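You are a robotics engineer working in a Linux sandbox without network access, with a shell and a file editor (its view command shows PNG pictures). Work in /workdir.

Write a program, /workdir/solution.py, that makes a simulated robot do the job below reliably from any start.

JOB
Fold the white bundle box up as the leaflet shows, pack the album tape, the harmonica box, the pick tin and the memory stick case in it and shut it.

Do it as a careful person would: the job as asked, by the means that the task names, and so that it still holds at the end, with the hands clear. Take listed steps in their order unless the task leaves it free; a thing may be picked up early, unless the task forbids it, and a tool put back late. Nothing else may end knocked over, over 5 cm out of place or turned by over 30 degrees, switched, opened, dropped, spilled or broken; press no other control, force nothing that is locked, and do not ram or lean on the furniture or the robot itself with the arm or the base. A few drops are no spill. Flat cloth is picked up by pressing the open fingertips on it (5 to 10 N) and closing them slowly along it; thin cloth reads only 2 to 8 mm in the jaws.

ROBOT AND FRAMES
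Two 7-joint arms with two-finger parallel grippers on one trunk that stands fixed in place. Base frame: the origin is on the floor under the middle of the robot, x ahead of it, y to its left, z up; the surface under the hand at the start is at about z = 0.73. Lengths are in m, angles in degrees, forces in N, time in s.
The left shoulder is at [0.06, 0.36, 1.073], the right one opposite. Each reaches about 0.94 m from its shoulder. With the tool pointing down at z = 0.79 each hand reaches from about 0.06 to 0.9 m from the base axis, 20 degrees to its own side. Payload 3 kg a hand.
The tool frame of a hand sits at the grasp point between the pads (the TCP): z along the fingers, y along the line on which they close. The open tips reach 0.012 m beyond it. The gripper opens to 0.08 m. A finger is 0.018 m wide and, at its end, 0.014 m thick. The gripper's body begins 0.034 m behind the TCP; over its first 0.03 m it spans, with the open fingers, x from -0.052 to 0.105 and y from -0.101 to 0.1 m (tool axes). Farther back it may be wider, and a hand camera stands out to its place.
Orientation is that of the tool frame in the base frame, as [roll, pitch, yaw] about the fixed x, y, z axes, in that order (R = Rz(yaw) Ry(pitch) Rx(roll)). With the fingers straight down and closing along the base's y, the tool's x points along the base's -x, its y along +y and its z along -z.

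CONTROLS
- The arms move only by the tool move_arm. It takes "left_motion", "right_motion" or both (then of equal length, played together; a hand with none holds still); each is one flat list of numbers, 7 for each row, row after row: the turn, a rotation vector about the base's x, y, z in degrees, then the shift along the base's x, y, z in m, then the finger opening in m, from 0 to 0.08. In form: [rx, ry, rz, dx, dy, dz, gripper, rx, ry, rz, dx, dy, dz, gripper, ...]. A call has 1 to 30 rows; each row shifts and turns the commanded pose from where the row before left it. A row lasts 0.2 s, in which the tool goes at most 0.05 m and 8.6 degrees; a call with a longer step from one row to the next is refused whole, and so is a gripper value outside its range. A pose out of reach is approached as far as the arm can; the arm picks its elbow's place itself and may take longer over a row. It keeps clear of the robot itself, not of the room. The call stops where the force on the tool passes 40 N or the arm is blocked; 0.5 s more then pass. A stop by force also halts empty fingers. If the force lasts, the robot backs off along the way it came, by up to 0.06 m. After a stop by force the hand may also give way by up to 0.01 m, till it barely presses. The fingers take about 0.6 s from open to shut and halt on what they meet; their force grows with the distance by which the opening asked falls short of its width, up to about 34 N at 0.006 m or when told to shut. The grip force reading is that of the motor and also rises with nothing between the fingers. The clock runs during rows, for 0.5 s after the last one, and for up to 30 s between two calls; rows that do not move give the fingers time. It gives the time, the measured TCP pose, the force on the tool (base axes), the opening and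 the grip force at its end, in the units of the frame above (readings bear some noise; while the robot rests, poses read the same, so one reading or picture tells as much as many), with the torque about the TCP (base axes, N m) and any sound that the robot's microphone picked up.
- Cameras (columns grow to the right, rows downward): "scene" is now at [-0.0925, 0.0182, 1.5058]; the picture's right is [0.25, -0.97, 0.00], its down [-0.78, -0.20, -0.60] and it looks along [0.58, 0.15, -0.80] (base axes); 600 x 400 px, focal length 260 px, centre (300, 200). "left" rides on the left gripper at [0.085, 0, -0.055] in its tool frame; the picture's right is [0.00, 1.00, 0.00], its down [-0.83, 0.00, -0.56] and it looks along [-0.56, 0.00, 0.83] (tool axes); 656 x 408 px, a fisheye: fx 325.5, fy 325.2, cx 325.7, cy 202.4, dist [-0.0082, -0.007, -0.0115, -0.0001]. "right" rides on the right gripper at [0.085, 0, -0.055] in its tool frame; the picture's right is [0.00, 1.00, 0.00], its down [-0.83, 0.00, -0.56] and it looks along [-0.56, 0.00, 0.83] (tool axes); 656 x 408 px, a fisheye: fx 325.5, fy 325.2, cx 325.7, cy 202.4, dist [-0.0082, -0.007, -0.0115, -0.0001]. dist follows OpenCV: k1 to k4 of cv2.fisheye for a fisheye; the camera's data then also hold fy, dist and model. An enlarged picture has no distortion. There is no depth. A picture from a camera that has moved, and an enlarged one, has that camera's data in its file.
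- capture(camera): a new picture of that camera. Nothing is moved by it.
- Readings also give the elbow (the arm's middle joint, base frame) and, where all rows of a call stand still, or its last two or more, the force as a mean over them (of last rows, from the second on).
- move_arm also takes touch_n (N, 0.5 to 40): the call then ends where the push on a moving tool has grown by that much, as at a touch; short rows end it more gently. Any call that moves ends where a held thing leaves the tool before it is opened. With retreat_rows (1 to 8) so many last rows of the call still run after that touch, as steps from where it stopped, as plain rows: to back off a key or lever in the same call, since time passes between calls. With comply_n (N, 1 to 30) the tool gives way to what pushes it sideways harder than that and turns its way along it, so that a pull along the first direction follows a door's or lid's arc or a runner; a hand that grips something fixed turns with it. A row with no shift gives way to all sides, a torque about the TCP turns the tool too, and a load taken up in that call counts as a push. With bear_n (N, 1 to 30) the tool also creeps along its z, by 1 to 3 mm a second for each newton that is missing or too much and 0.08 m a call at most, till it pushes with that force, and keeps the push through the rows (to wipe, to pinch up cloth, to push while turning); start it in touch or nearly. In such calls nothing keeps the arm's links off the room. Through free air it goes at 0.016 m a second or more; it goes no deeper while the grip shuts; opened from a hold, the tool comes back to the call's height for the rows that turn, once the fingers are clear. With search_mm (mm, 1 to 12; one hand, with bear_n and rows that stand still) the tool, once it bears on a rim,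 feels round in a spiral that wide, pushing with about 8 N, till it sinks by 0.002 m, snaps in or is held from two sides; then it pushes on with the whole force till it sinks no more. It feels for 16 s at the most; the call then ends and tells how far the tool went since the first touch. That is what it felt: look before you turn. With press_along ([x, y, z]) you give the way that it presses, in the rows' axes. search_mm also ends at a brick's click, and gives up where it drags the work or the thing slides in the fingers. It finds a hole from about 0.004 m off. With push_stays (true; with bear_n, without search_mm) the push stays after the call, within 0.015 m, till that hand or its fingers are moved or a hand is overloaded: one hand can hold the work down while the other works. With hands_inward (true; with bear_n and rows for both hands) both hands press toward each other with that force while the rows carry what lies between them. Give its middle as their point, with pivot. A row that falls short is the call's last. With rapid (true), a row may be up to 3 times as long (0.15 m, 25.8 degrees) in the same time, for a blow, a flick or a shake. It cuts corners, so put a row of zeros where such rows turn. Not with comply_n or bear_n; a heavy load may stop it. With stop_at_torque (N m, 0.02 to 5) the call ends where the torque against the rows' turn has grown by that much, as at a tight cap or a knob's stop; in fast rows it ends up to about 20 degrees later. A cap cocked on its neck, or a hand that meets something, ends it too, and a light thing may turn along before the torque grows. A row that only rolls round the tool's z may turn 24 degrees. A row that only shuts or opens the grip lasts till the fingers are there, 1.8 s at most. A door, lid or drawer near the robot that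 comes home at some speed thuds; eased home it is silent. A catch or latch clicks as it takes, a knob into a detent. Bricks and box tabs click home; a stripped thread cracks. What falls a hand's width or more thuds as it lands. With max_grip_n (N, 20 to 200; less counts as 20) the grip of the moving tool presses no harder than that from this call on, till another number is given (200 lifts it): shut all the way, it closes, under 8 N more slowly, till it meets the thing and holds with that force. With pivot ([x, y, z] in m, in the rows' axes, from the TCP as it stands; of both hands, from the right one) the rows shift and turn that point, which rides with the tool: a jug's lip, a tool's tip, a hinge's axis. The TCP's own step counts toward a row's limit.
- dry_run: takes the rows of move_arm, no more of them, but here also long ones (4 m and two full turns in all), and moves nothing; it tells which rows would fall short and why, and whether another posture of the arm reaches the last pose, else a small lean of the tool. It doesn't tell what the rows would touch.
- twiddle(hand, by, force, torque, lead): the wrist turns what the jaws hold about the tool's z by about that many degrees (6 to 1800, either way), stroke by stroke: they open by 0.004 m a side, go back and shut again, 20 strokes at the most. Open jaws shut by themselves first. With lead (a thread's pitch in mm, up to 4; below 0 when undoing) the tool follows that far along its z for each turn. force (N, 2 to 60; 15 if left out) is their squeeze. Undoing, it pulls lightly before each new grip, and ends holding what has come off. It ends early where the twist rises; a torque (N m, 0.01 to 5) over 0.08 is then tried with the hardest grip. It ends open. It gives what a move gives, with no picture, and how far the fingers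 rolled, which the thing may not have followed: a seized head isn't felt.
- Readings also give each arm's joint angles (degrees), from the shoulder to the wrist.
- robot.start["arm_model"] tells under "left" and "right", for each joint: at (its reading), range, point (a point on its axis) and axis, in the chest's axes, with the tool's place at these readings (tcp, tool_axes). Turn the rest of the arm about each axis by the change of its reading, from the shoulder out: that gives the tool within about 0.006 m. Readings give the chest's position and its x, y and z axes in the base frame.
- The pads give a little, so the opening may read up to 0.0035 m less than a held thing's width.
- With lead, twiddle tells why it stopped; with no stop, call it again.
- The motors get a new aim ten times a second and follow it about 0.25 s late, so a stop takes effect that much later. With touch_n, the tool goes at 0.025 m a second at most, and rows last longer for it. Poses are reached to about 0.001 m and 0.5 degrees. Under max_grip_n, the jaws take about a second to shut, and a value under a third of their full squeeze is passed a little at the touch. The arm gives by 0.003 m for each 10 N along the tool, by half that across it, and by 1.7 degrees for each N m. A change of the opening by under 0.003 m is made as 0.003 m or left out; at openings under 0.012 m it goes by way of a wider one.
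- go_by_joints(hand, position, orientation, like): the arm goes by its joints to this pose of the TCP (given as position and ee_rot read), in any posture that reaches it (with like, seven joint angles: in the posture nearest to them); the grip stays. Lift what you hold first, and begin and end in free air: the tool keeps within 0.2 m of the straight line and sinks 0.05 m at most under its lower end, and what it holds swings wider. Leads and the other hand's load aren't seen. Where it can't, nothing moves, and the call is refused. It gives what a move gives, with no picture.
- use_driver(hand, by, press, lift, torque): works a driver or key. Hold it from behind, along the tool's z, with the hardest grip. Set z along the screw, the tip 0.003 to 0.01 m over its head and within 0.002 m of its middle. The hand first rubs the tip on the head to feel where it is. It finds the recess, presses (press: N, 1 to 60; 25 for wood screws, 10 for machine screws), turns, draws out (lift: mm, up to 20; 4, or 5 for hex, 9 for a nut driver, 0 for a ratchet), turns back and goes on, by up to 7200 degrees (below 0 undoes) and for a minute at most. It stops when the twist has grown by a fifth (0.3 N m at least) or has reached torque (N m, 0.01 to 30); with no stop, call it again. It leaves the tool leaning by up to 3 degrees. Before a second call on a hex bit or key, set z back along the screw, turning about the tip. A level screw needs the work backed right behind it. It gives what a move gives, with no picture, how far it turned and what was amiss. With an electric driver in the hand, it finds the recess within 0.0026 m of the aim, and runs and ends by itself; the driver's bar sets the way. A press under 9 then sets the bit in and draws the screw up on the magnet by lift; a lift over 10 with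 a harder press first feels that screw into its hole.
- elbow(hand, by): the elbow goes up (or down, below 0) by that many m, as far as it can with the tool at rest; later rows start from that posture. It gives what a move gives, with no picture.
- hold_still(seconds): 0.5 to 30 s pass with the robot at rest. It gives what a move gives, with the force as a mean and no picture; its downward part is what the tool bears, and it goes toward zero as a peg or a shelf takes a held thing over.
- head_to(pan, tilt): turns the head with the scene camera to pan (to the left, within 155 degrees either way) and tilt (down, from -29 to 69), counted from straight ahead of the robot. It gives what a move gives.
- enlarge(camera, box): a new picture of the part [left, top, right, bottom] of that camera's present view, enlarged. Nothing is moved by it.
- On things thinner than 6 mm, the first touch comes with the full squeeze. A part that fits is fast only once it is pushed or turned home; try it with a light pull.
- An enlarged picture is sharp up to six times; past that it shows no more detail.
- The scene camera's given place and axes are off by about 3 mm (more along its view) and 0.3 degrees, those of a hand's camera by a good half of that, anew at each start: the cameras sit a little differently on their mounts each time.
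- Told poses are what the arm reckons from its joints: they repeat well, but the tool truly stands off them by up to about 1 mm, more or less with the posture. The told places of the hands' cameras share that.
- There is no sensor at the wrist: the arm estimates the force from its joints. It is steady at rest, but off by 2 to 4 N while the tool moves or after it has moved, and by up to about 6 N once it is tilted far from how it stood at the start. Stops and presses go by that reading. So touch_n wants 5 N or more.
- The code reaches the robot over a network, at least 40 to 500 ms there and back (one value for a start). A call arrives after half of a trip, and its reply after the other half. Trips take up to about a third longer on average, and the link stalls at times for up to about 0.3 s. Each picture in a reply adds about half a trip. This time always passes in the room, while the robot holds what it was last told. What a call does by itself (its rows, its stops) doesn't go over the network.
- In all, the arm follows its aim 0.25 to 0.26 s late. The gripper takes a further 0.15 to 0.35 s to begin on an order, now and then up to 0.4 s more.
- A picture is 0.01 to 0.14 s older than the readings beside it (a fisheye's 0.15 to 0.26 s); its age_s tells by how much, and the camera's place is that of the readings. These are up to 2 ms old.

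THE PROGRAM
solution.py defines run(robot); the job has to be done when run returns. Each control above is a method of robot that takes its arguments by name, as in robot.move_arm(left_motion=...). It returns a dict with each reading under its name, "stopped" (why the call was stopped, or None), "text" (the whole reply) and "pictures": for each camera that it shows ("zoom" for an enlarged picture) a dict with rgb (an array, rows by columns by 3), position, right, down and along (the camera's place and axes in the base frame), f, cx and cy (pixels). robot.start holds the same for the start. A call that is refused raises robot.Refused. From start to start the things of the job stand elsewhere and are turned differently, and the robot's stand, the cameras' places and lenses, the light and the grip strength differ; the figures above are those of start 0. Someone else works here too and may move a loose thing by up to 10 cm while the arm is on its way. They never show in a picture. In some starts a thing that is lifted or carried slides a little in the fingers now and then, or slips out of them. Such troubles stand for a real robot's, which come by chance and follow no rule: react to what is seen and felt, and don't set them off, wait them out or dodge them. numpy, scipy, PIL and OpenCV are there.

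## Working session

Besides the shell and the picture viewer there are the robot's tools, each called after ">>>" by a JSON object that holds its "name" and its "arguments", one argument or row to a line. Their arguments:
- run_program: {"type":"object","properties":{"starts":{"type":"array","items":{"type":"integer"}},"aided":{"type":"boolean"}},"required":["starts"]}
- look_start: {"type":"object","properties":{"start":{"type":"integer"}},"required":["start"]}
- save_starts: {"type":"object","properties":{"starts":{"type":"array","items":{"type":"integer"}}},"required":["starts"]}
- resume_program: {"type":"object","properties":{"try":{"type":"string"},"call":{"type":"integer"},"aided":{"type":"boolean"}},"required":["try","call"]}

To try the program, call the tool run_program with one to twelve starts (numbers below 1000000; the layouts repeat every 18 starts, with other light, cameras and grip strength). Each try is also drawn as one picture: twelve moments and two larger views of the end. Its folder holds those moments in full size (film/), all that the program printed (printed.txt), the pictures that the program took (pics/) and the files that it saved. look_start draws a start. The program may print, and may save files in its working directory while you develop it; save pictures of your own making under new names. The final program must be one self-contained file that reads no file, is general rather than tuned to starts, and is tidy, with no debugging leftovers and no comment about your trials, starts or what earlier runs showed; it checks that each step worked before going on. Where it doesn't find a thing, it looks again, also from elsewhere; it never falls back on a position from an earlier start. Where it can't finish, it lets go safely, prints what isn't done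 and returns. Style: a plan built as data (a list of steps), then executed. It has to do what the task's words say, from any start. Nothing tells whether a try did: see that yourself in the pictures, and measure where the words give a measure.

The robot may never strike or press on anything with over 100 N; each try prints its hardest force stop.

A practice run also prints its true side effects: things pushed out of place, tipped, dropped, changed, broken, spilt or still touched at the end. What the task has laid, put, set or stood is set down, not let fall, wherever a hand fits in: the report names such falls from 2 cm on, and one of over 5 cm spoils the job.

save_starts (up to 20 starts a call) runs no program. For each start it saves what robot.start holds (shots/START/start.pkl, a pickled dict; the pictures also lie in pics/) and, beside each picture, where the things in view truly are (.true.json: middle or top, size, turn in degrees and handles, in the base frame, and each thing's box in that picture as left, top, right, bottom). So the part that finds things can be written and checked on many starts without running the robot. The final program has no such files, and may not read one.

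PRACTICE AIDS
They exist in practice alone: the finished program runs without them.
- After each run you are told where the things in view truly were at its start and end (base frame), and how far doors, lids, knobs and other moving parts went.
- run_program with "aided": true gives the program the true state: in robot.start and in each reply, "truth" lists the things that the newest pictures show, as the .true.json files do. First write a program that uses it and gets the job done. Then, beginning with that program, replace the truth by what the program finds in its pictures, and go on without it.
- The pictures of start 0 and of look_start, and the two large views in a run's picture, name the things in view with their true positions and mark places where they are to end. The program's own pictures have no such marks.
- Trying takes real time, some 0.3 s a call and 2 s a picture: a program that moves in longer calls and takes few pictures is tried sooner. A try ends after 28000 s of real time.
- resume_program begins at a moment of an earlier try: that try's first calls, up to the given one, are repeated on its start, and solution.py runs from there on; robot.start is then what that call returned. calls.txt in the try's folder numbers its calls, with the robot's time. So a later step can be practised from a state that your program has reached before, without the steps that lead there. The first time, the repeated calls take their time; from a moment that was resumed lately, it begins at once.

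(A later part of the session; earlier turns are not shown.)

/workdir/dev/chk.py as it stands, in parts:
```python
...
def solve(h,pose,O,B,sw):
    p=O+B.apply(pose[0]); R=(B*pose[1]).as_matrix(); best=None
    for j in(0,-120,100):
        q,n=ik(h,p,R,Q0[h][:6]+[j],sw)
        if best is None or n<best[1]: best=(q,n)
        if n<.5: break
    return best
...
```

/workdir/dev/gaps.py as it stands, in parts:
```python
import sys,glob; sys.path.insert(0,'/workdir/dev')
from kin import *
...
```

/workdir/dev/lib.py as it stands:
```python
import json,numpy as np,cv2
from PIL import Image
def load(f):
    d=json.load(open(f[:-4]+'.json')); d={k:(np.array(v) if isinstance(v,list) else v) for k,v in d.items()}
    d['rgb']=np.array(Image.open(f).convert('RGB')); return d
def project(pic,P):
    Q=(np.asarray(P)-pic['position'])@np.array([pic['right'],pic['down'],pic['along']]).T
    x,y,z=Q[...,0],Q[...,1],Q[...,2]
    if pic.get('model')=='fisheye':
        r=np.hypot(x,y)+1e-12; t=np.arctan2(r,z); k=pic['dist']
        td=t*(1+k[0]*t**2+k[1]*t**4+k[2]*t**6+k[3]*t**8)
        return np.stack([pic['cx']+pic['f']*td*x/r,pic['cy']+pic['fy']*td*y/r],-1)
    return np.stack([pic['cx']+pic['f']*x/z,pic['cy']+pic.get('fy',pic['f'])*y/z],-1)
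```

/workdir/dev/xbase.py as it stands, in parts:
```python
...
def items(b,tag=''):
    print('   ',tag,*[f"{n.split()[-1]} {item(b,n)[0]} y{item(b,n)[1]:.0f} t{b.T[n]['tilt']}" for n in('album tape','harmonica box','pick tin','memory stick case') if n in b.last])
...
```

View /tmp/a.png

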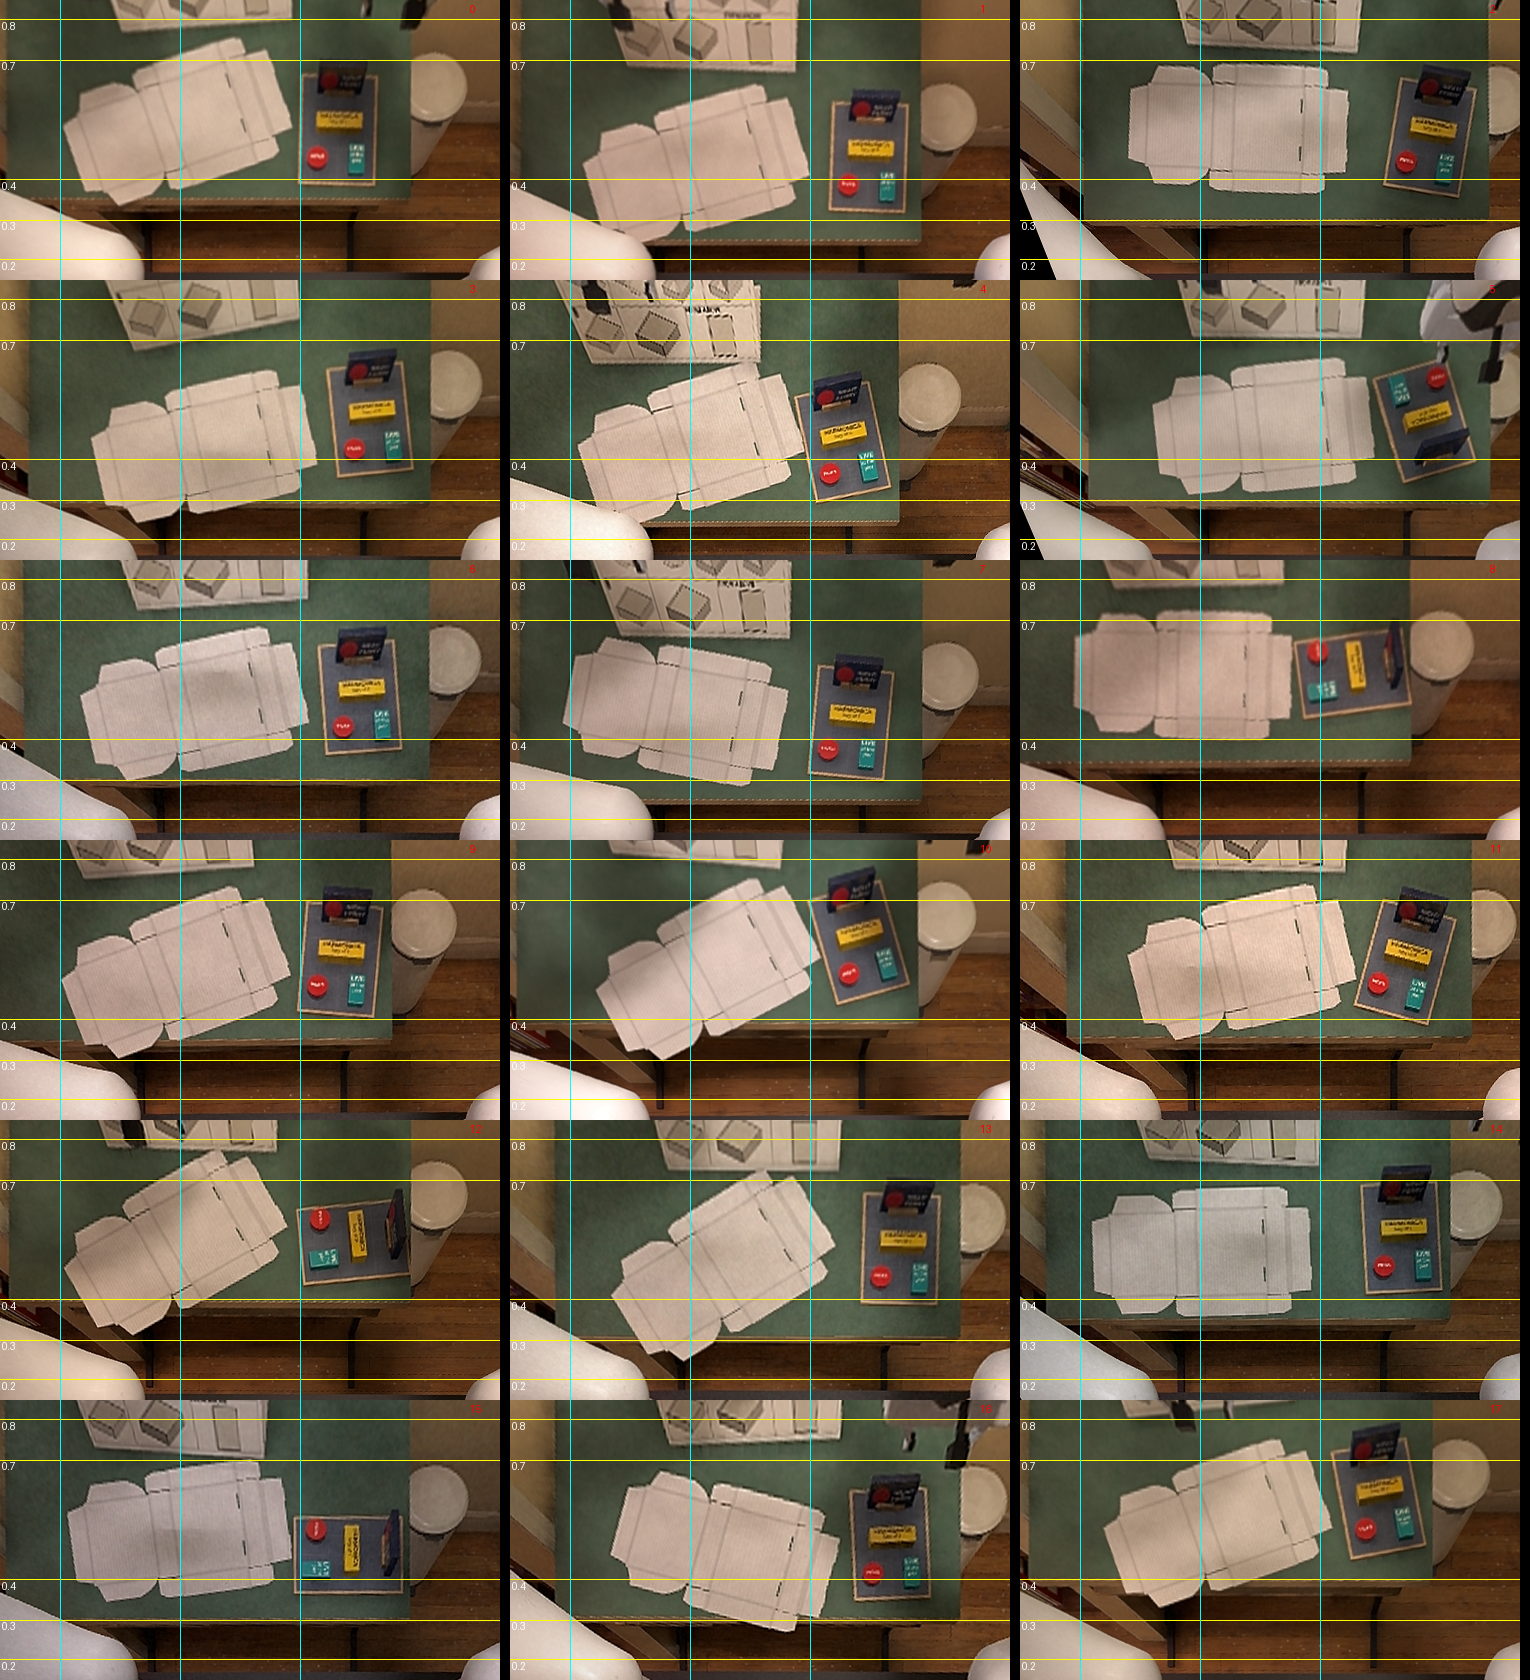

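```bash
mkdir -p /workdir/dev/src; cd /workdir; cat > dev/src/a_head.py <<'F'
"""Folds the bundle box from its flat blank, packs four things in it and shuts it.

Lengths are in mm and angles in degrees; heights count from the table top. The box's frame has
its origin in the middle of the floor panel, u across the box (away from the robot) and v toward
the lid (to the robot's left). "Far" is the side at +u, "near" the side at -u.
"""
import re
from collections import namedtuple

import cv2
import numpy as np
from scipy import ndimage
from scipy.spatial.transform import Rotation

TABLE_Z = 730.0


class Trouble(Exception):
    """A step did not go as it should."""


def sin(angle):
    return np.sin(np.radians(angle))


def cos(angle):
    return np.cos(np.radians(angle))


def turn(axis, angle):
    return Rotation.from_euler(axis, angle, degrees=True)


def unit(vectors):
    return vectors / (np.linalg.norm(vectors, axis=-1, keepdims=True) + 1e-9)


def dot(a, b):
    return (a * b).sum(-1)

F
cat > dev/src/b_box.py <<'F'

# ---------------------------------------------------------------- the box

CARD = 3.0
FAR, NEAR = 1, -1
SIDE_NAME = {FAR: "far", NEAR: "near"}


class Panel:
    """A convex piece of the flat blank. Its outline starts with its hinge to the parent."""

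    def __init__(self, parent, outline, creases=()):
        self.parent = parent
        corners = np.c_[np.array(outline, float), np.full(len(outline), CARD / 2)]
        edges = np.roll(corners, -1, 0) - corners
        outward = unit(np.cross(edges, [0, 0, 1]))
        outward *= np.sign(dot(outward, corners - corners.mean(0)))[:, None]
        self.hinge, self.axis = corners[0], np.cross([0, 0, 1], outward[0])
        self.normals = np.vstack([outward, [0, 0, 1], [0, 0, -1]])
        self.offsets = np.r_[dot(outward, corners), CARD, 0]
        marks = []
        for i, edge in enumerate(edges):
            count = int(np.linalg.norm(edge) // 8)
            marks += [(corners[i] + edge * (k + 0.5) / count, unit(edge), outward[i],
                       i > 0 and i not in creases) for k in range(count)]
        self.marks, self.along, self.outward, self.cut = map(np.array, zip(*marks))


def band(v0, half0, v1, half1):
    return [(-half0, v0), (half0, v0), (half1, v1), (-half1, v1)]


def make_panels():
    panels = {
        "floor": Panel(None, band(-86.5, 106.5, 86.5, 106.5), (1, 2, 3)),
        "front": Panel("floor", band(-86.5, 106.5, -137.4, 106.5), (2,)),
        "top": Panel("front", band(-137.4, 104, -144.5, 104), (2,)),
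        "inner": Panel("top", band(-144.5, 103.5, -193.2, 100.5)),
        "back": Panel("floor", band(86.5, 106.5, 137.5, 106.5), (2,)),
        "lid": Panel("back", band(137.5, 102, 300.5, 102), (1, 2, 3)),
        "flap": Panel("lid", band(300.5, 97, 343.5, 85)),
    }
    side = np.array([(106.5, -83.3), (106.5, 83.3), (157.5, 83.3), (157.5, -83.3)])
    ear = np.array([(109.5, 83.3), (155.5, 83.3), (155.5, 123), (145.5, 142.5), (109.5, 142.5)])
    wing = np.array([(102, 144), (102, 293), (144.5, 283), (144.5, 200), (137, 170), (120, 147)])
    for sign, name in SIDE_NAME.items():
        panels[f"{name} side"] = Panel("floor", side * (sign, 1), (1, 3))
        panels[f"{name} back ear"] = Panel(f"{name} side", ear * (sign, 1))
        panels[f"{name} front ear"] = Panel(f"{name} side", ear * (sign, -1))
        panels[f"{name} wing"] = Panel("lid", wing * (sign, 1))
    return panels


PANELS = make_panels()


def placed_panels(state):
    """Turn and shift of each panel, for a state that holds x, y, yaw and the creases' angles."""
    placed = {None: (turn("z", state["yaw"]).as_matrix(), np.array([state["x"], state["y"], 0]))}
    for name, panel in PANELS.items():
        rot, shift = placed[panel.parent]
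        fold = cv2.Rodrigues(-panel.axis * np.radians(state.get(name, 0.0)))[0]
        placed[name] = (rot @ fold, shift + rot @ (panel.hinge - fold @ panel.hinge))
    return placed


def edge_marks(placed):
    """Points along all panels' edges, with the directions along, outward and up from the card."""
    parts = []
    for name, panel in PANELS.items():
        rot, shift = placed[name]
        parts.append((panel.marks @ rot.T + shift, panel.along @ rot.T, panel.outward @ rot.T,
                      np.tile(rot[:, 2], (len(panel.marks), 1)), panel.cut))
    return [np.concatenate(part) for part in zip(*parts)]


def first_hits(placed, eye, points):
    """Where the rays from the eye first meet the box; 1 is at the points, inf is nowhere."""
    first = np.full(len(points), np.inf)
    for name, panel in PANELS.items():
        rot, shift = placed[name]
        normals = panel.normals @ rot.T
        rate = (points - eye) @ normals.T + 1e-9
        reach = (panel.offsets - normals @ (eye - shift)) / rate
        enter = np.where(rate < 0, reach, 0).max(1)
        leave = np.where(rate > 0, reach, np.inf).min(1)
        first = np.where(enter < leave, np.minimum(first, enter), first)
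    return first

F
cat > dev/src/c_vision.py <<'F'

# ---------------------------------------------------------------- seeing

MOUNT = ("right", "down", "along", "pitch", "pan", "roll")
MOUNT_SPREAD = {"scene": (3, 3, 5, 0.3, 0.3, 0.3), "hand": (1.8, 1.8, 2.5, 0.18, 0.18, 0.18)}


class Picture:
    """A white-balanced picture with its camera. A state may correct the camera's mount."""

    def __init__(self, camera, data):
        self.camera, self.data = camera, data
        rgb = np.asarray(data["rgb"], np.float32)
        low, high = rgb.min(2), rgb.max(2)
        usable = (high < 250) & (low > 0.55 * high)
        white = rgb[usable & (low >= np.percentile(low[usable], 85))].mean(0)
        self.rgb = rgb * (200 / white)

    def mount(self, state):
        error = np.array([state.get((self.camera, key), 0.0) for key in MOUNT])
        axes = np.array([self.data[key] for key in MOUNT[:3]])
        eye = 1000 * np.array(self.data["position"]) - (0, 0, TABLE_Z) + error[:3] @ axes
        return eye, cv2.Rodrigues(np.radians(error[3:]))[0] @ axes

    def pixels(self, points, state):
        eye, axes = self.mount(state)
        local, data = (points - eye) @ axes.T, self.data
        if data.get("model") == "fisheye":
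            radius = np.hypot(local[..., 0], local[..., 1]) + 1e-9
            angle = np.minimum(np.arctan2(radius, local[..., 2]), 1.3)
            scale = angle * np.polyval([*data["dist"][::-1], 1], angle ** 2) / radius
        else:
            scale = 1 / np.maximum(local[..., 2], 1e-3)
        focal = np.array([data["f"], data.get("fy", data["f"])])
        return local[..., :2] * scale[..., None] * focal + (data["cx"] - 0.5, data["cy"] - 0.5)

    def colours(self, pixels):
        """Colours at the pixels; black outside the picture."""
        flat = pixels.astype(np.float32).reshape(len(pixels), -1, 2)
        return cv2.remap(self.rgb, flat, None, cv2.INTER_LINEAR).reshape(*pixels.shape[:-1], 3)


def greenness(rgb):
    return (rgb[..., 1] - np.maximum(rgb[..., 0], rgb[..., 2] - 4)) / (rgb.sum(-1) + 20)


def brownness(rgb):
    return (rgb[..., 0] - rgb[..., 2]) / (rgb.sum(-1) + 20)


def is_table(rgb):
    return greenness(rgb) > 0.04


def is_card(rgb):
    return (rgb.min(-1) > 100) & (np.ptp(rgb, axis=-1) < 0.2 * rgb.max(-1))


def visible_marks(picture, state):
    """The marks that lie on the box's outline and those on cut edges that face the camera.

    Gives for each its number, its offset across the card and the way out of the box or edge.
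    """
    placed = placed_panels(state)
    points, along, outward, up, cut = edge_marks(placed)
    eye = picture.mount(state)[0]
    view = unit(points - eye)
    across = unit(np.cross(along, view))
    outline = []
    for face in (1, -1):
        out = across * np.sign(dot(across, outward + face * up))[:, None]
        rim = points + face * up * CARD / 2
        index = np.flatnonzero(dot(view, outward) * dot(view, face * up) < 0)
        for gap in (1.5, 6):
            index = index[np.isinf(first_hits(placed, eye, rim[index] + gap * out[index]))]
        outline.append((index, np.full(len(index), face * CARD / 2), out[index]))
    index = np.flatnonzero(cut & (dot(view, outward) < -0.5))
    index = index[first_hits(placed, eye, points[index] + outward[index]) > 1]
    return [np.concatenate(part) for part in zip(*outline)], (index, np.zeros(len(index)), across[index])


def mark_places(state, marks, index, offset):
    return marks[0][index] + offset[:, None] * marks[3][index]


def find_outline(profiles, _, allowed):
    """The step from card to table on each profile, and whether there is a clear one."""
    green = ndimage.uniform_filter1d(np.clip(greenness(profiles), 0, 0.09), 4, axis=1)
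    inner, outer = np.roll(green, 2, 1), np.roll(green, -3, 1)
    lit = np.roll(profiles.min(2), 3, 1) > 45
    step = (outer - inner) * allowed * lit * (inner < 0.04) * (outer > 0.04)
    rows, best = np.arange(len(profiles))[:, None], step.argmax(1)
    window = np.clip(best[:, None] + np.arange(-4, 4), 0, profiles.shape[1] - 1)
    red = profiles[rows, window, 0]
    contrast = red[:, 1] - red[:, -1]
    share = np.clip((red - red[:, -1:]) / np.maximum(contrast, 1)[:, None], 0, 1)
    share[:, 0] = 1
    place = np.where(contrast > 30, window[:, 0] - 0.5 + share.sum(1), best)
    return place, step.max(1) > 0.03


def find_cut_edge(profiles, widths, allowed):
    """The middle of the brown strip on each profile, and whether there is a clear one."""
    brown = ndimage.gaussian_filter1d(np.clip(brownness(profiles), 0, 0.25), 0.8, axis=1)
    rows, steps = np.arange(len(profiles))[:, None], np.arange(profiles.shape[1])

    def beside(share, more):
        distance = np.rint(widths * share + more).astype(int)[:, None]
        return [brown[rows, np.clip(steps + way * distance, 0, steps[-1])] for way in (1, -1)]

    ridge = ((brown + sum(beside(0.3, 0))) / 3 - np.maximum(*beside(0.5, 2.5))) * allowed
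    best = ridge.argmax(1)
    weight = np.maximum(ridge - 0.5 * ridge.max(1, keepdims=True), 0) * (abs(steps - best[:, None]) < 7)
    return (weight @ steps) / (weight.sum(1) + 1e-9), (ridge.max(1) > 0.035) & (widths > 2)


Edges = namedtuple("Edges", "picture index offset normal pixel scale")


def measure_edges(picture, state, reach):
    """Looks for the box's edges within reach (mm) of where the state puts them."""
    marks, found = edge_marks(placed_panels(state)), []
    steps = np.arange(-48, 49)
    for (index, offset, out), finder in zip(visible_marks(picture, state), (find_outline, find_cut_edge)):
        if not len(index):
            continue
        points = mark_places(state, marks, index, offset)
        pixel = picture.pixels(points, state)
        along, across, thick = (picture.pixels(points + way, state) - pixel
                                for way in (marks[1][index], out, CARD * marks[3][index]))
        normal = unit(along[:, ::-1] * (1, -1))
        normal *= np.sign(dot(normal, across))[:, None]
        scale = dot(normal, across)
        line = pixel[:, None] + steps[:, None] * normal[:, None]
        colours = np.array([picture.colours(line + k * along[:, None]) for k in np.arange(-3, 3.1, 0.75)])
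        inside = ndimage.minimum_filter1d(colours.sum(3).min(0), 9, axis=1) > 12
        allowed = inside & (abs(steps) <= np.clip(reach * scale, 3, 40)[:, None])
        place, clear = finder(colours.mean(0), abs(dot(normal, thick)), allowed)
        pixel = pixel + (place + steps[0])[:, None] * normal
        found.append(Edges(picture, *(a[clear] for a in (index, offset, normal, pixel, scale))))
    return found


def fit_box(pictures, guess, spreads, reach=12):
    """Fits the state's entries named in spreads to the pictures.

    Gives the new state and how uncertain each fitted entry still is.
    """
    keys, prior = list(spreads), np.array(list(spreads.values()), float)
    start = np.array([guess.get(key, 0.0) for key in keys])
    values = start.copy()

    def misses(values, found):
        state = {**guess, **dict(zip(keys, values))}
        marks = edge_marks(placed_panels(state))
        return np.concatenate([[]] + [
            dot(e.picture.pixels(mark_places(state, marks, e.index, e.offset), state) - e.pixel, e.normal)
            / (0.5 + 0.3 * e.scale) for e in found])

    for near in np.geomspace(reach, 2, 5):
        state = {**guess, **dict(zip(keys, values))}
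        found = [edges for picture in pictures for edges in measure_edges(picture, state, near)]
        miss = misses(values, found)
        slopes = np.array([(misses(values + 0.01 * step, found) - miss) / 0.01 for step in np.eye(len(keys))]).T
        change = np.zeros(len(keys))
        for width in np.geomspace(2 * near, near / 2, 8):
            weights = 0.25 / (1 + ((miss + slopes @ change) / width) ** 2) ** 2
            information = slopes.T * weights @ slopes + np.diag(prior ** -2)
            change = -np.linalg.solve(information, slopes.T @ (weights * miss) + (values - start) / prior ** 2)
        values = values + change
    return {**guess, **dict(zip(keys, values))}, dict(zip(keys, np.diag(np.linalg.inv(information)) ** 0.5))


GRID = 4.0
GRID_X, GRID_Y = np.arange(100, 1000, GRID), np.arange(-600, 1000, GRID)


def top_view(picture, state):
    """The picture laid on the table's plane, with x down the rows and y along them."""
    x, y = np.meshgrid(GRID_X, GRID_Y, indexing="ij")
    return picture.colours(picture.pixels(np.dstack([x, y, 0 * x]), state))


def search_box(picture, guess, span, yaws):
    """Searches round the guess for the place where card lies inside the outline and table outside."""
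    view, (index, offset, out) = top_view(picture, guess), visible_marks(picture, guess)[0]
    eye, middle = picture.mount(guess)[0], np.array([guess["x"], guess["y"]])
    points = mark_places(guess, edge_marks(placed_panels(guess)), index, offset)[::2]
    shifts = np.stack(np.meshgrid(*[np.arange(-span, span + 1, 8)] * 2), -1).reshape(-1, 1, 2)
    best = (-1, guess)
    for yaw in yaws:
        score = 0
        for gap, mask in ((-7, is_card(view)), (7, is_table(view))):
            ray = points + gap * out[::2] - eye
            shadow = (eye - ray * eye[2] / ray[:, 2:])[:, :2] - middle
            places = shadow @ turn("z", yaw).as_matrix()[:2, :2].T + middle + shifts
            cells = np.clip(np.rint((places - (GRID_X[0], GRID_Y[0])) / GRID), 0, np.array(mask.shape) - 1)
            score = score + mask[tuple(cells.astype(int).transpose(2, 0, 1))] / 2
        score = (score ** 2).mean(1)
        if score.max() > best[0]:
            x, y = middle + shifts[score.argmax(), 0]
            best = (score.max(), {**guess, "x": x, "y": y, "yaw": guess["yaw"] + yaw})
    return best

F
cat > dev/vt.py <<'F'
import sys,json,glob,pickle,time
sys.path.insert(0,'/workdir/dev')
from lib import load
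for f in sorted(glob.glob('/workdir/dev/src/[a-e]*.py')): exec(compile(open(f).read(),f,'exec'))
from PIL import Image,ImageDraw
np.set_printoptions(precision=1,suppress=True,linewidth=200)
def pic(f):
    c=f.split('_')[-1][:-4]; return Picture('scene' if c=='zoom' else c,load(f))
def overlay(p,state,reach=2,k=2):
    im=Image.fromarray(np.clip(p.rgb,0,255).astype('uint8')).resize((p.rgb.shape[1]*k,p.rgb.shape[0]*k),Image.BICUBIC); d=ImageDraw.Draw(im)
    m=edge_marks(placed_panels(state))
    for (i,o,_),c in zip(visible_marks(p,state),('red','blue')):
        for x,y in (p.pixels(mark_places(state,m,i,o),state)+.5)*k: d.ellipse([x-1.5,y-1.5,x+1.5,y+1.5],fill=c)
    for e,c in zip(measure_edges(p,state,reach),('yellow','cyan')):
        for x,y in (e.pixel+.5)*k: d.ellipse([x-1,y-1,x+1,y+1],fill=c)
    return im
def truth(i): return {t['name']:t for c in('scene','left','right') for t in json.load(open(f'/workdir/shots/{i}/pics/000_{c}.true.json'))['things']}
def mounts(*cams): return {(c,k):s for c in cams for k,s in zip(MOUNT,MOUNT_SPREAD['scene' if c=='scene' else 'hand'])}
def sheet(ims,cols,f='/tmp/a.png'):
    w,h=max(i.size[0] for i in ims),max(i.size[1] for i in ims); W=Image.new('RGB',(w*cols,h*-(-len(ims)//cols)))
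    for i,im in enumerate(ims): W.paste(im,(i%cols*w,i//cols*h))
    W.save(f)
F
cat > /tmp/t.py <<'F'
exec(open('/workdir/dev/vt.py').read())
S={}
for i in range(18):
    P=[pic(f'shots/{i}/pics/000_{c}.png') for c in('scene','left','right')]; b=truth(i)['white bundle box']; t0=time.time()
    sc,s=search_box(P[0],dict(x=500,y=180,yaw=0),240,range(-60,61,4)); t1=time.time()
    T=np.array([b['centre'][0]*1000,b['centre'][1]*1000,b['yaw']]); v=lambda s: np.array([s['x'],s['y'],s['yaw']])-T
    s1,u=fit_box(P[:1],s,dict(x=10,y=10,yaw=4)); t2=time.time()
    s2,u2=fit_box(P,s1,dict(x=10,y=10,yaw=4,**{})|mounts('scene','left','right'),8); t3=time.time()
    print(i,round(sc,2),v(s),v(s1),v(s2),np.array([u2[k] for k in('x','y','yaw')]),np.array([t1-t0,t2-t1,t3-t2])); S[i]=s2
    if i==14: overlay(P[1],s2).save('/tmp/a.png')
pickle.dump(S,open('/tmp/S.pkl','wb'))
F
python3 /tmp/t.py
```

```text
0 0.61 [ 6. -7.  1.] [ 5.9 -1.4 -0.3] [ 1.  -0.5 -0.3] [1.5 1.5 0.2] [1.6 0.1 0.4]
1 0.71 [-1. -5.  0.] [-0.1 -5.3  0.2] [0.8 0.  0.1] [1.6 1.7 0.2] [1.6 0.1 0.3]
2 0.73 [1. 2. 2.] [ 2.6  5.1 -0. ] [ 1.8  1.7 -0.3] [1.6 1.5 0.2] [1.3 0.1 0.3]
3 0.77 [-6. -4. -1.] [-5.9 -2.  -0.5] [-0.4 -1.3 -0.3] [1.6 1.8 0.2] [1.3 0.1 0.3]
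4 0.69 [-2.  4. -1.] [-3.6  1.9  0.8] [ 1.5 -0.1  0.3] [1.6 1.5 0.2] [1.3 0.1 0.3]
5 0.77 [-5. -1. -2.] [-4.  -2.8 -0.1] [ 0.4 -1.7  0.3] [1.5 1.4 0.1] [1.4 0.1 0.3]
6 0.8 [ 5.  3. -1.] [ 3.9  4.7 -0.7] [ 0.6  0.7 -0.5] [1.6 1.7 0.2] [1.4 0.1 0.3]
7 0.8 [ 2. -6. -1.] [ 1.4 -4.5  0.1] [-1.1  2.4  0.3] [1.6 1.5 0.1] [1.4 0.1 0.3]
8 0.43 [-5. -7.  2.] [-2.  -1.6  0.7] [ 0.2 -0.2  0.4] [1.6 1.6 0.2] [1.4 0.1 0.3]
9 0.73 [ 6. -3.  0.] [ 4.9 -0.5  0.1] [ 0.6 -1.7 -0.1] [1.6 1.6 0.2] [1.6 0.1 0.3]
10 0.7 [-5.  2.  1.] [-6.7  3.   0.5] [-1.7  1.5  0.3] [1.6 1.5 0.2] [1.5 0.1 0.4]
11 0.79 [11.  2. -1.] [9.4 0.4 0.1] [1.2 0.9 0.2] [1.6 1.5 0.1] [1.3 0.1 0.3]
12 0.69 [-4. -7. -2.] [-1.8 -3.4 -0.1] [-0.9  0.8 -0.1] [1.6 1.5 0.2] [1.4 0.1 0.3]
13 0.62 [16. -5.  0.] [10.6  0.1 -0.7] [-0.8 -0.6 -0.5] [1.6 1.5 0.2] [1.4 0.1 0.3]
14 0.74 [ 2.  2. -2.] [ 5.   0.8 -0.1] [-0.6 -0.2 -0.2] [1.6 1.6 0.2] [1.3 0.1 0.3]
15 0.83 [3. 5. 0.] [ 4.6  2.3 -0.4] [ 1.2  1.2 -0.5] [1.6 1.5 0.1] [1.4 0.1 0.3]
16 0.72 [ 6.  3. -1.] [ 7.2  2.  -0.2] [-2.6  0.8 -0.1] [1.5 1.5 0.1] [1.3 0.1 0.3]
17 0.66 [ 5. -9.  1.] [ 1.4 -4.6  0.3] [ 0.1 -0.1  0.5] [1.6 1.5 0.2] [1.4 0.1 0.3]
```

View /tmp/a.png

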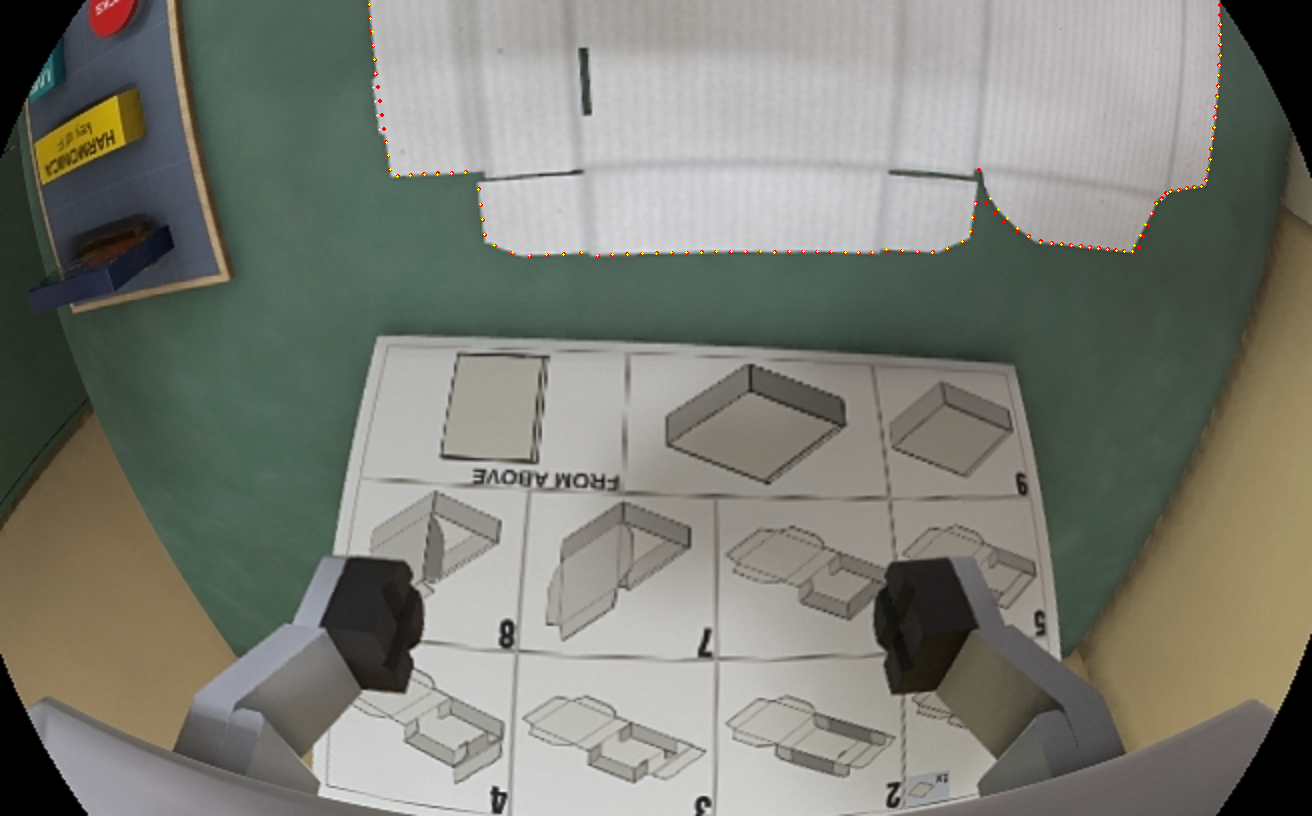

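```bash
cd /workdir; ls; ls dev dev/src; wc -l dev/src/* dev/*.py; cat dev/src/a_head.py dev/src/b_box.py
```

```text
dev
pics
runs
shots
solution.py
start0
dev:
chk.py
gaps.py
geo0.py
kin.py
lib.py
mk.sh
rect18.py
sheet.py
src
vt.py
xbase.py

dev/src:
a_head.py
b_box.py
c_vision.py
   40 dev/src/a_head.py
   89 dev/src/b_box.py
  204 dev/src/c_vision.py
   22 dev/chk.py
   10 dev/gaps.py
   16 dev/geo0.py
   55 dev/kin.py
   13 dev/lib.py
   15 dev/rect18.py
   13 dev/sheet.py
   22 dev/vt.py
  458 dev/xbase.py
  957 total
"""Folds the bundle box from its flat blank, packs four things in it and shuts it.

Lengths are in mm and angles in degrees; heights count from the table top. The box's frame has
its origin in the middle of the floor panel, u across the box (away from the robot) and v toward
the lid (to the robot's left). "Far" is the side at +u, "near" the side at -u.
"""
import re
from collections import namedtuple

import cv2
import numpy as np
from scipy import ndimage
from scipy.spatial.transform import Rotation

TABLE_Z = 730.0


class Trouble(Exception):
    """A step did not go as it should."""


def sin(angle):
    return np.sin(np.radians(angle))


def cos(angle):
    return np.cos(np.radians(angle))


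def turn(axis, angle):
    return Rotation.from_euler(axis, angle, degrees=True)


def unit(vectors):
    return vectors / (np.linalg.norm(vectors, axis=-1, keepdims=True) + 1e-9)


def dot(a, b):
    return (a * b).sum(-1)


# ---------------------------------------------------------------- the box

CARD = 3.0
FAR, NEAR = 1, -1
SIDE_NAME = {FAR: "far", NEAR: "near"}


class Panel:
    """A convex piece of the flat blank. Its outline starts with its hinge to the parent."""

    def __init__(self, parent, outline, creases=()):
        self.parent = parent
        corners = np.c_[np.array(outline, float), np.full(len(outline), CARD / 2)]
        edges = np.roll(corners, -1, 0) - corners
        outward = unit(np.cross(edges, [0, 0, 1]))
        outward *= np.sign(dot(outward, corners - corners.mean(0)))[:, None]
        self.hinge, self.axis = corners[0], np.cross([0, 0, 1], outward[0])
        self.normals = np.vstack([outward, [0, 0, 1], [0, 0, -1]])
        self.offsets = np.r_[dot(outward, corners), CARD, 0]
        marks = []
        for i, edge in enumerate(edges):
            count = int(np.linalg.norm(edge) // 8)
            marks += [(corners[i] + edge * (k + 0.5) / count, unit(edge), outward[i],
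                       i > 0 and i not in creases) for k in range(count)]
        self.marks, self.along, self.outward, self.cut = map(np.array, zip(*marks))


def band(v0, half0, v1, half1):
    return [(-half0, v0), (half0, v0), (half1, v1), (-half1, v1)]


def make_panels():
    panels = {
        "floor": Panel(None, band(-86.5, 106.5, 86.5, 106.5), (1, 2, 3)),
        "front": Panel("floor", band(-86.5, 106.5, -137.4, 106.5), (2,)),
        "top": Panel("front", band(-137.4, 104, -144.5, 104), (2,)),
        "inner": Panel("top", band(-144.5, 103.5, -193.2, 100.5)),
        "back": Panel("floor", band(86.5, 106.5, 137.5, 106.5), (2,)),
        "lid": Panel("back", band(137.5, 102, 300.5, 102), (1, 2, 3)),
        "flap": Panel("lid", band(300.5, 97, 343.5, 85)),
    }
    side = np.array([(106.5, -83.3), (106.5, 83.3), (157.5, 83.3), (157.5, -83.3)])
    ear = np.array([(109.5, 83.3), (155.5, 83.3), (155.5, 123), (145.5, 142.5), (109.5, 142.5)])
    wing = np.array([(102, 144), (102, 293), (144.5, 283), (144.5, 200), (137, 170), (120, 147)])
    for sign, name in SIDE_NAME.items():
        panels[f"{name} side"] = Panel("floor", side * (sign, 1), (1, 3))
        panels[f"{name} back ear"] = Panel(f"{name} side", ear * (sign, 1))
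        panels[f"{name} front ear"] = Panel(f"{name} side", ear * (sign, -1))
        panels[f"{name} wing"] = Panel("lid", wing * (sign, 1))
    return panels


PANELS = make_panels()


def placed_panels(state):
    """Turn and shift of each panel, for a state that holds x, y, yaw and the creases' angles."""
    placed = {None: (turn("z", state["yaw"]).as_matrix(), np.array([state["x"], state["y"], 0]))}
    for name, panel in PANELS.items():
        rot, shift = placed[panel.parent]
        fold = cv2.Rodrigues(-panel.axis * np.radians(state.get(name, 0.0)))[0]
        placed[name] = (rot @ fold, shift + rot @ (panel.hinge - fold @ panel.hinge))
    return placed


def edge_marks(placed):
    """Points along all panels' edges, with the directions along, outward and up from the card."""
    parts = []
    for name, panel in PANELS.items():
        rot, shift = placed[name]
        parts.append((panel.marks @ rot.T + shift, panel.along @ rot.T, panel.outward @ rot.T,
                      np.tile(rot[:, 2], (len(panel.marks), 1)), panel.cut))
    return [np.concatenate(part) for part in zip(*parts)]


def first_hits(placed, eye, points):
    """Where the rays from the eye first meet the box; 1 is at the points, inf is nowhere."""
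    first = np.full(len(points), np.inf)
    for name, panel in PANELS.items():
        rot, shift = placed[name]
        normals = panel.normals @ rot.T
        rate = (points - eye) @ normals.T + 1e-9
        reach = (panel.offsets - normals @ (eye - shift)) / rate
        enter = np.where(rate < 0, reach, 0).max(1)
        leave = np.where(rate > 0, reach, np.inf).min(1)
        first = np.where(enter < leave, np.minimum(first, enter), first)
    return first
```

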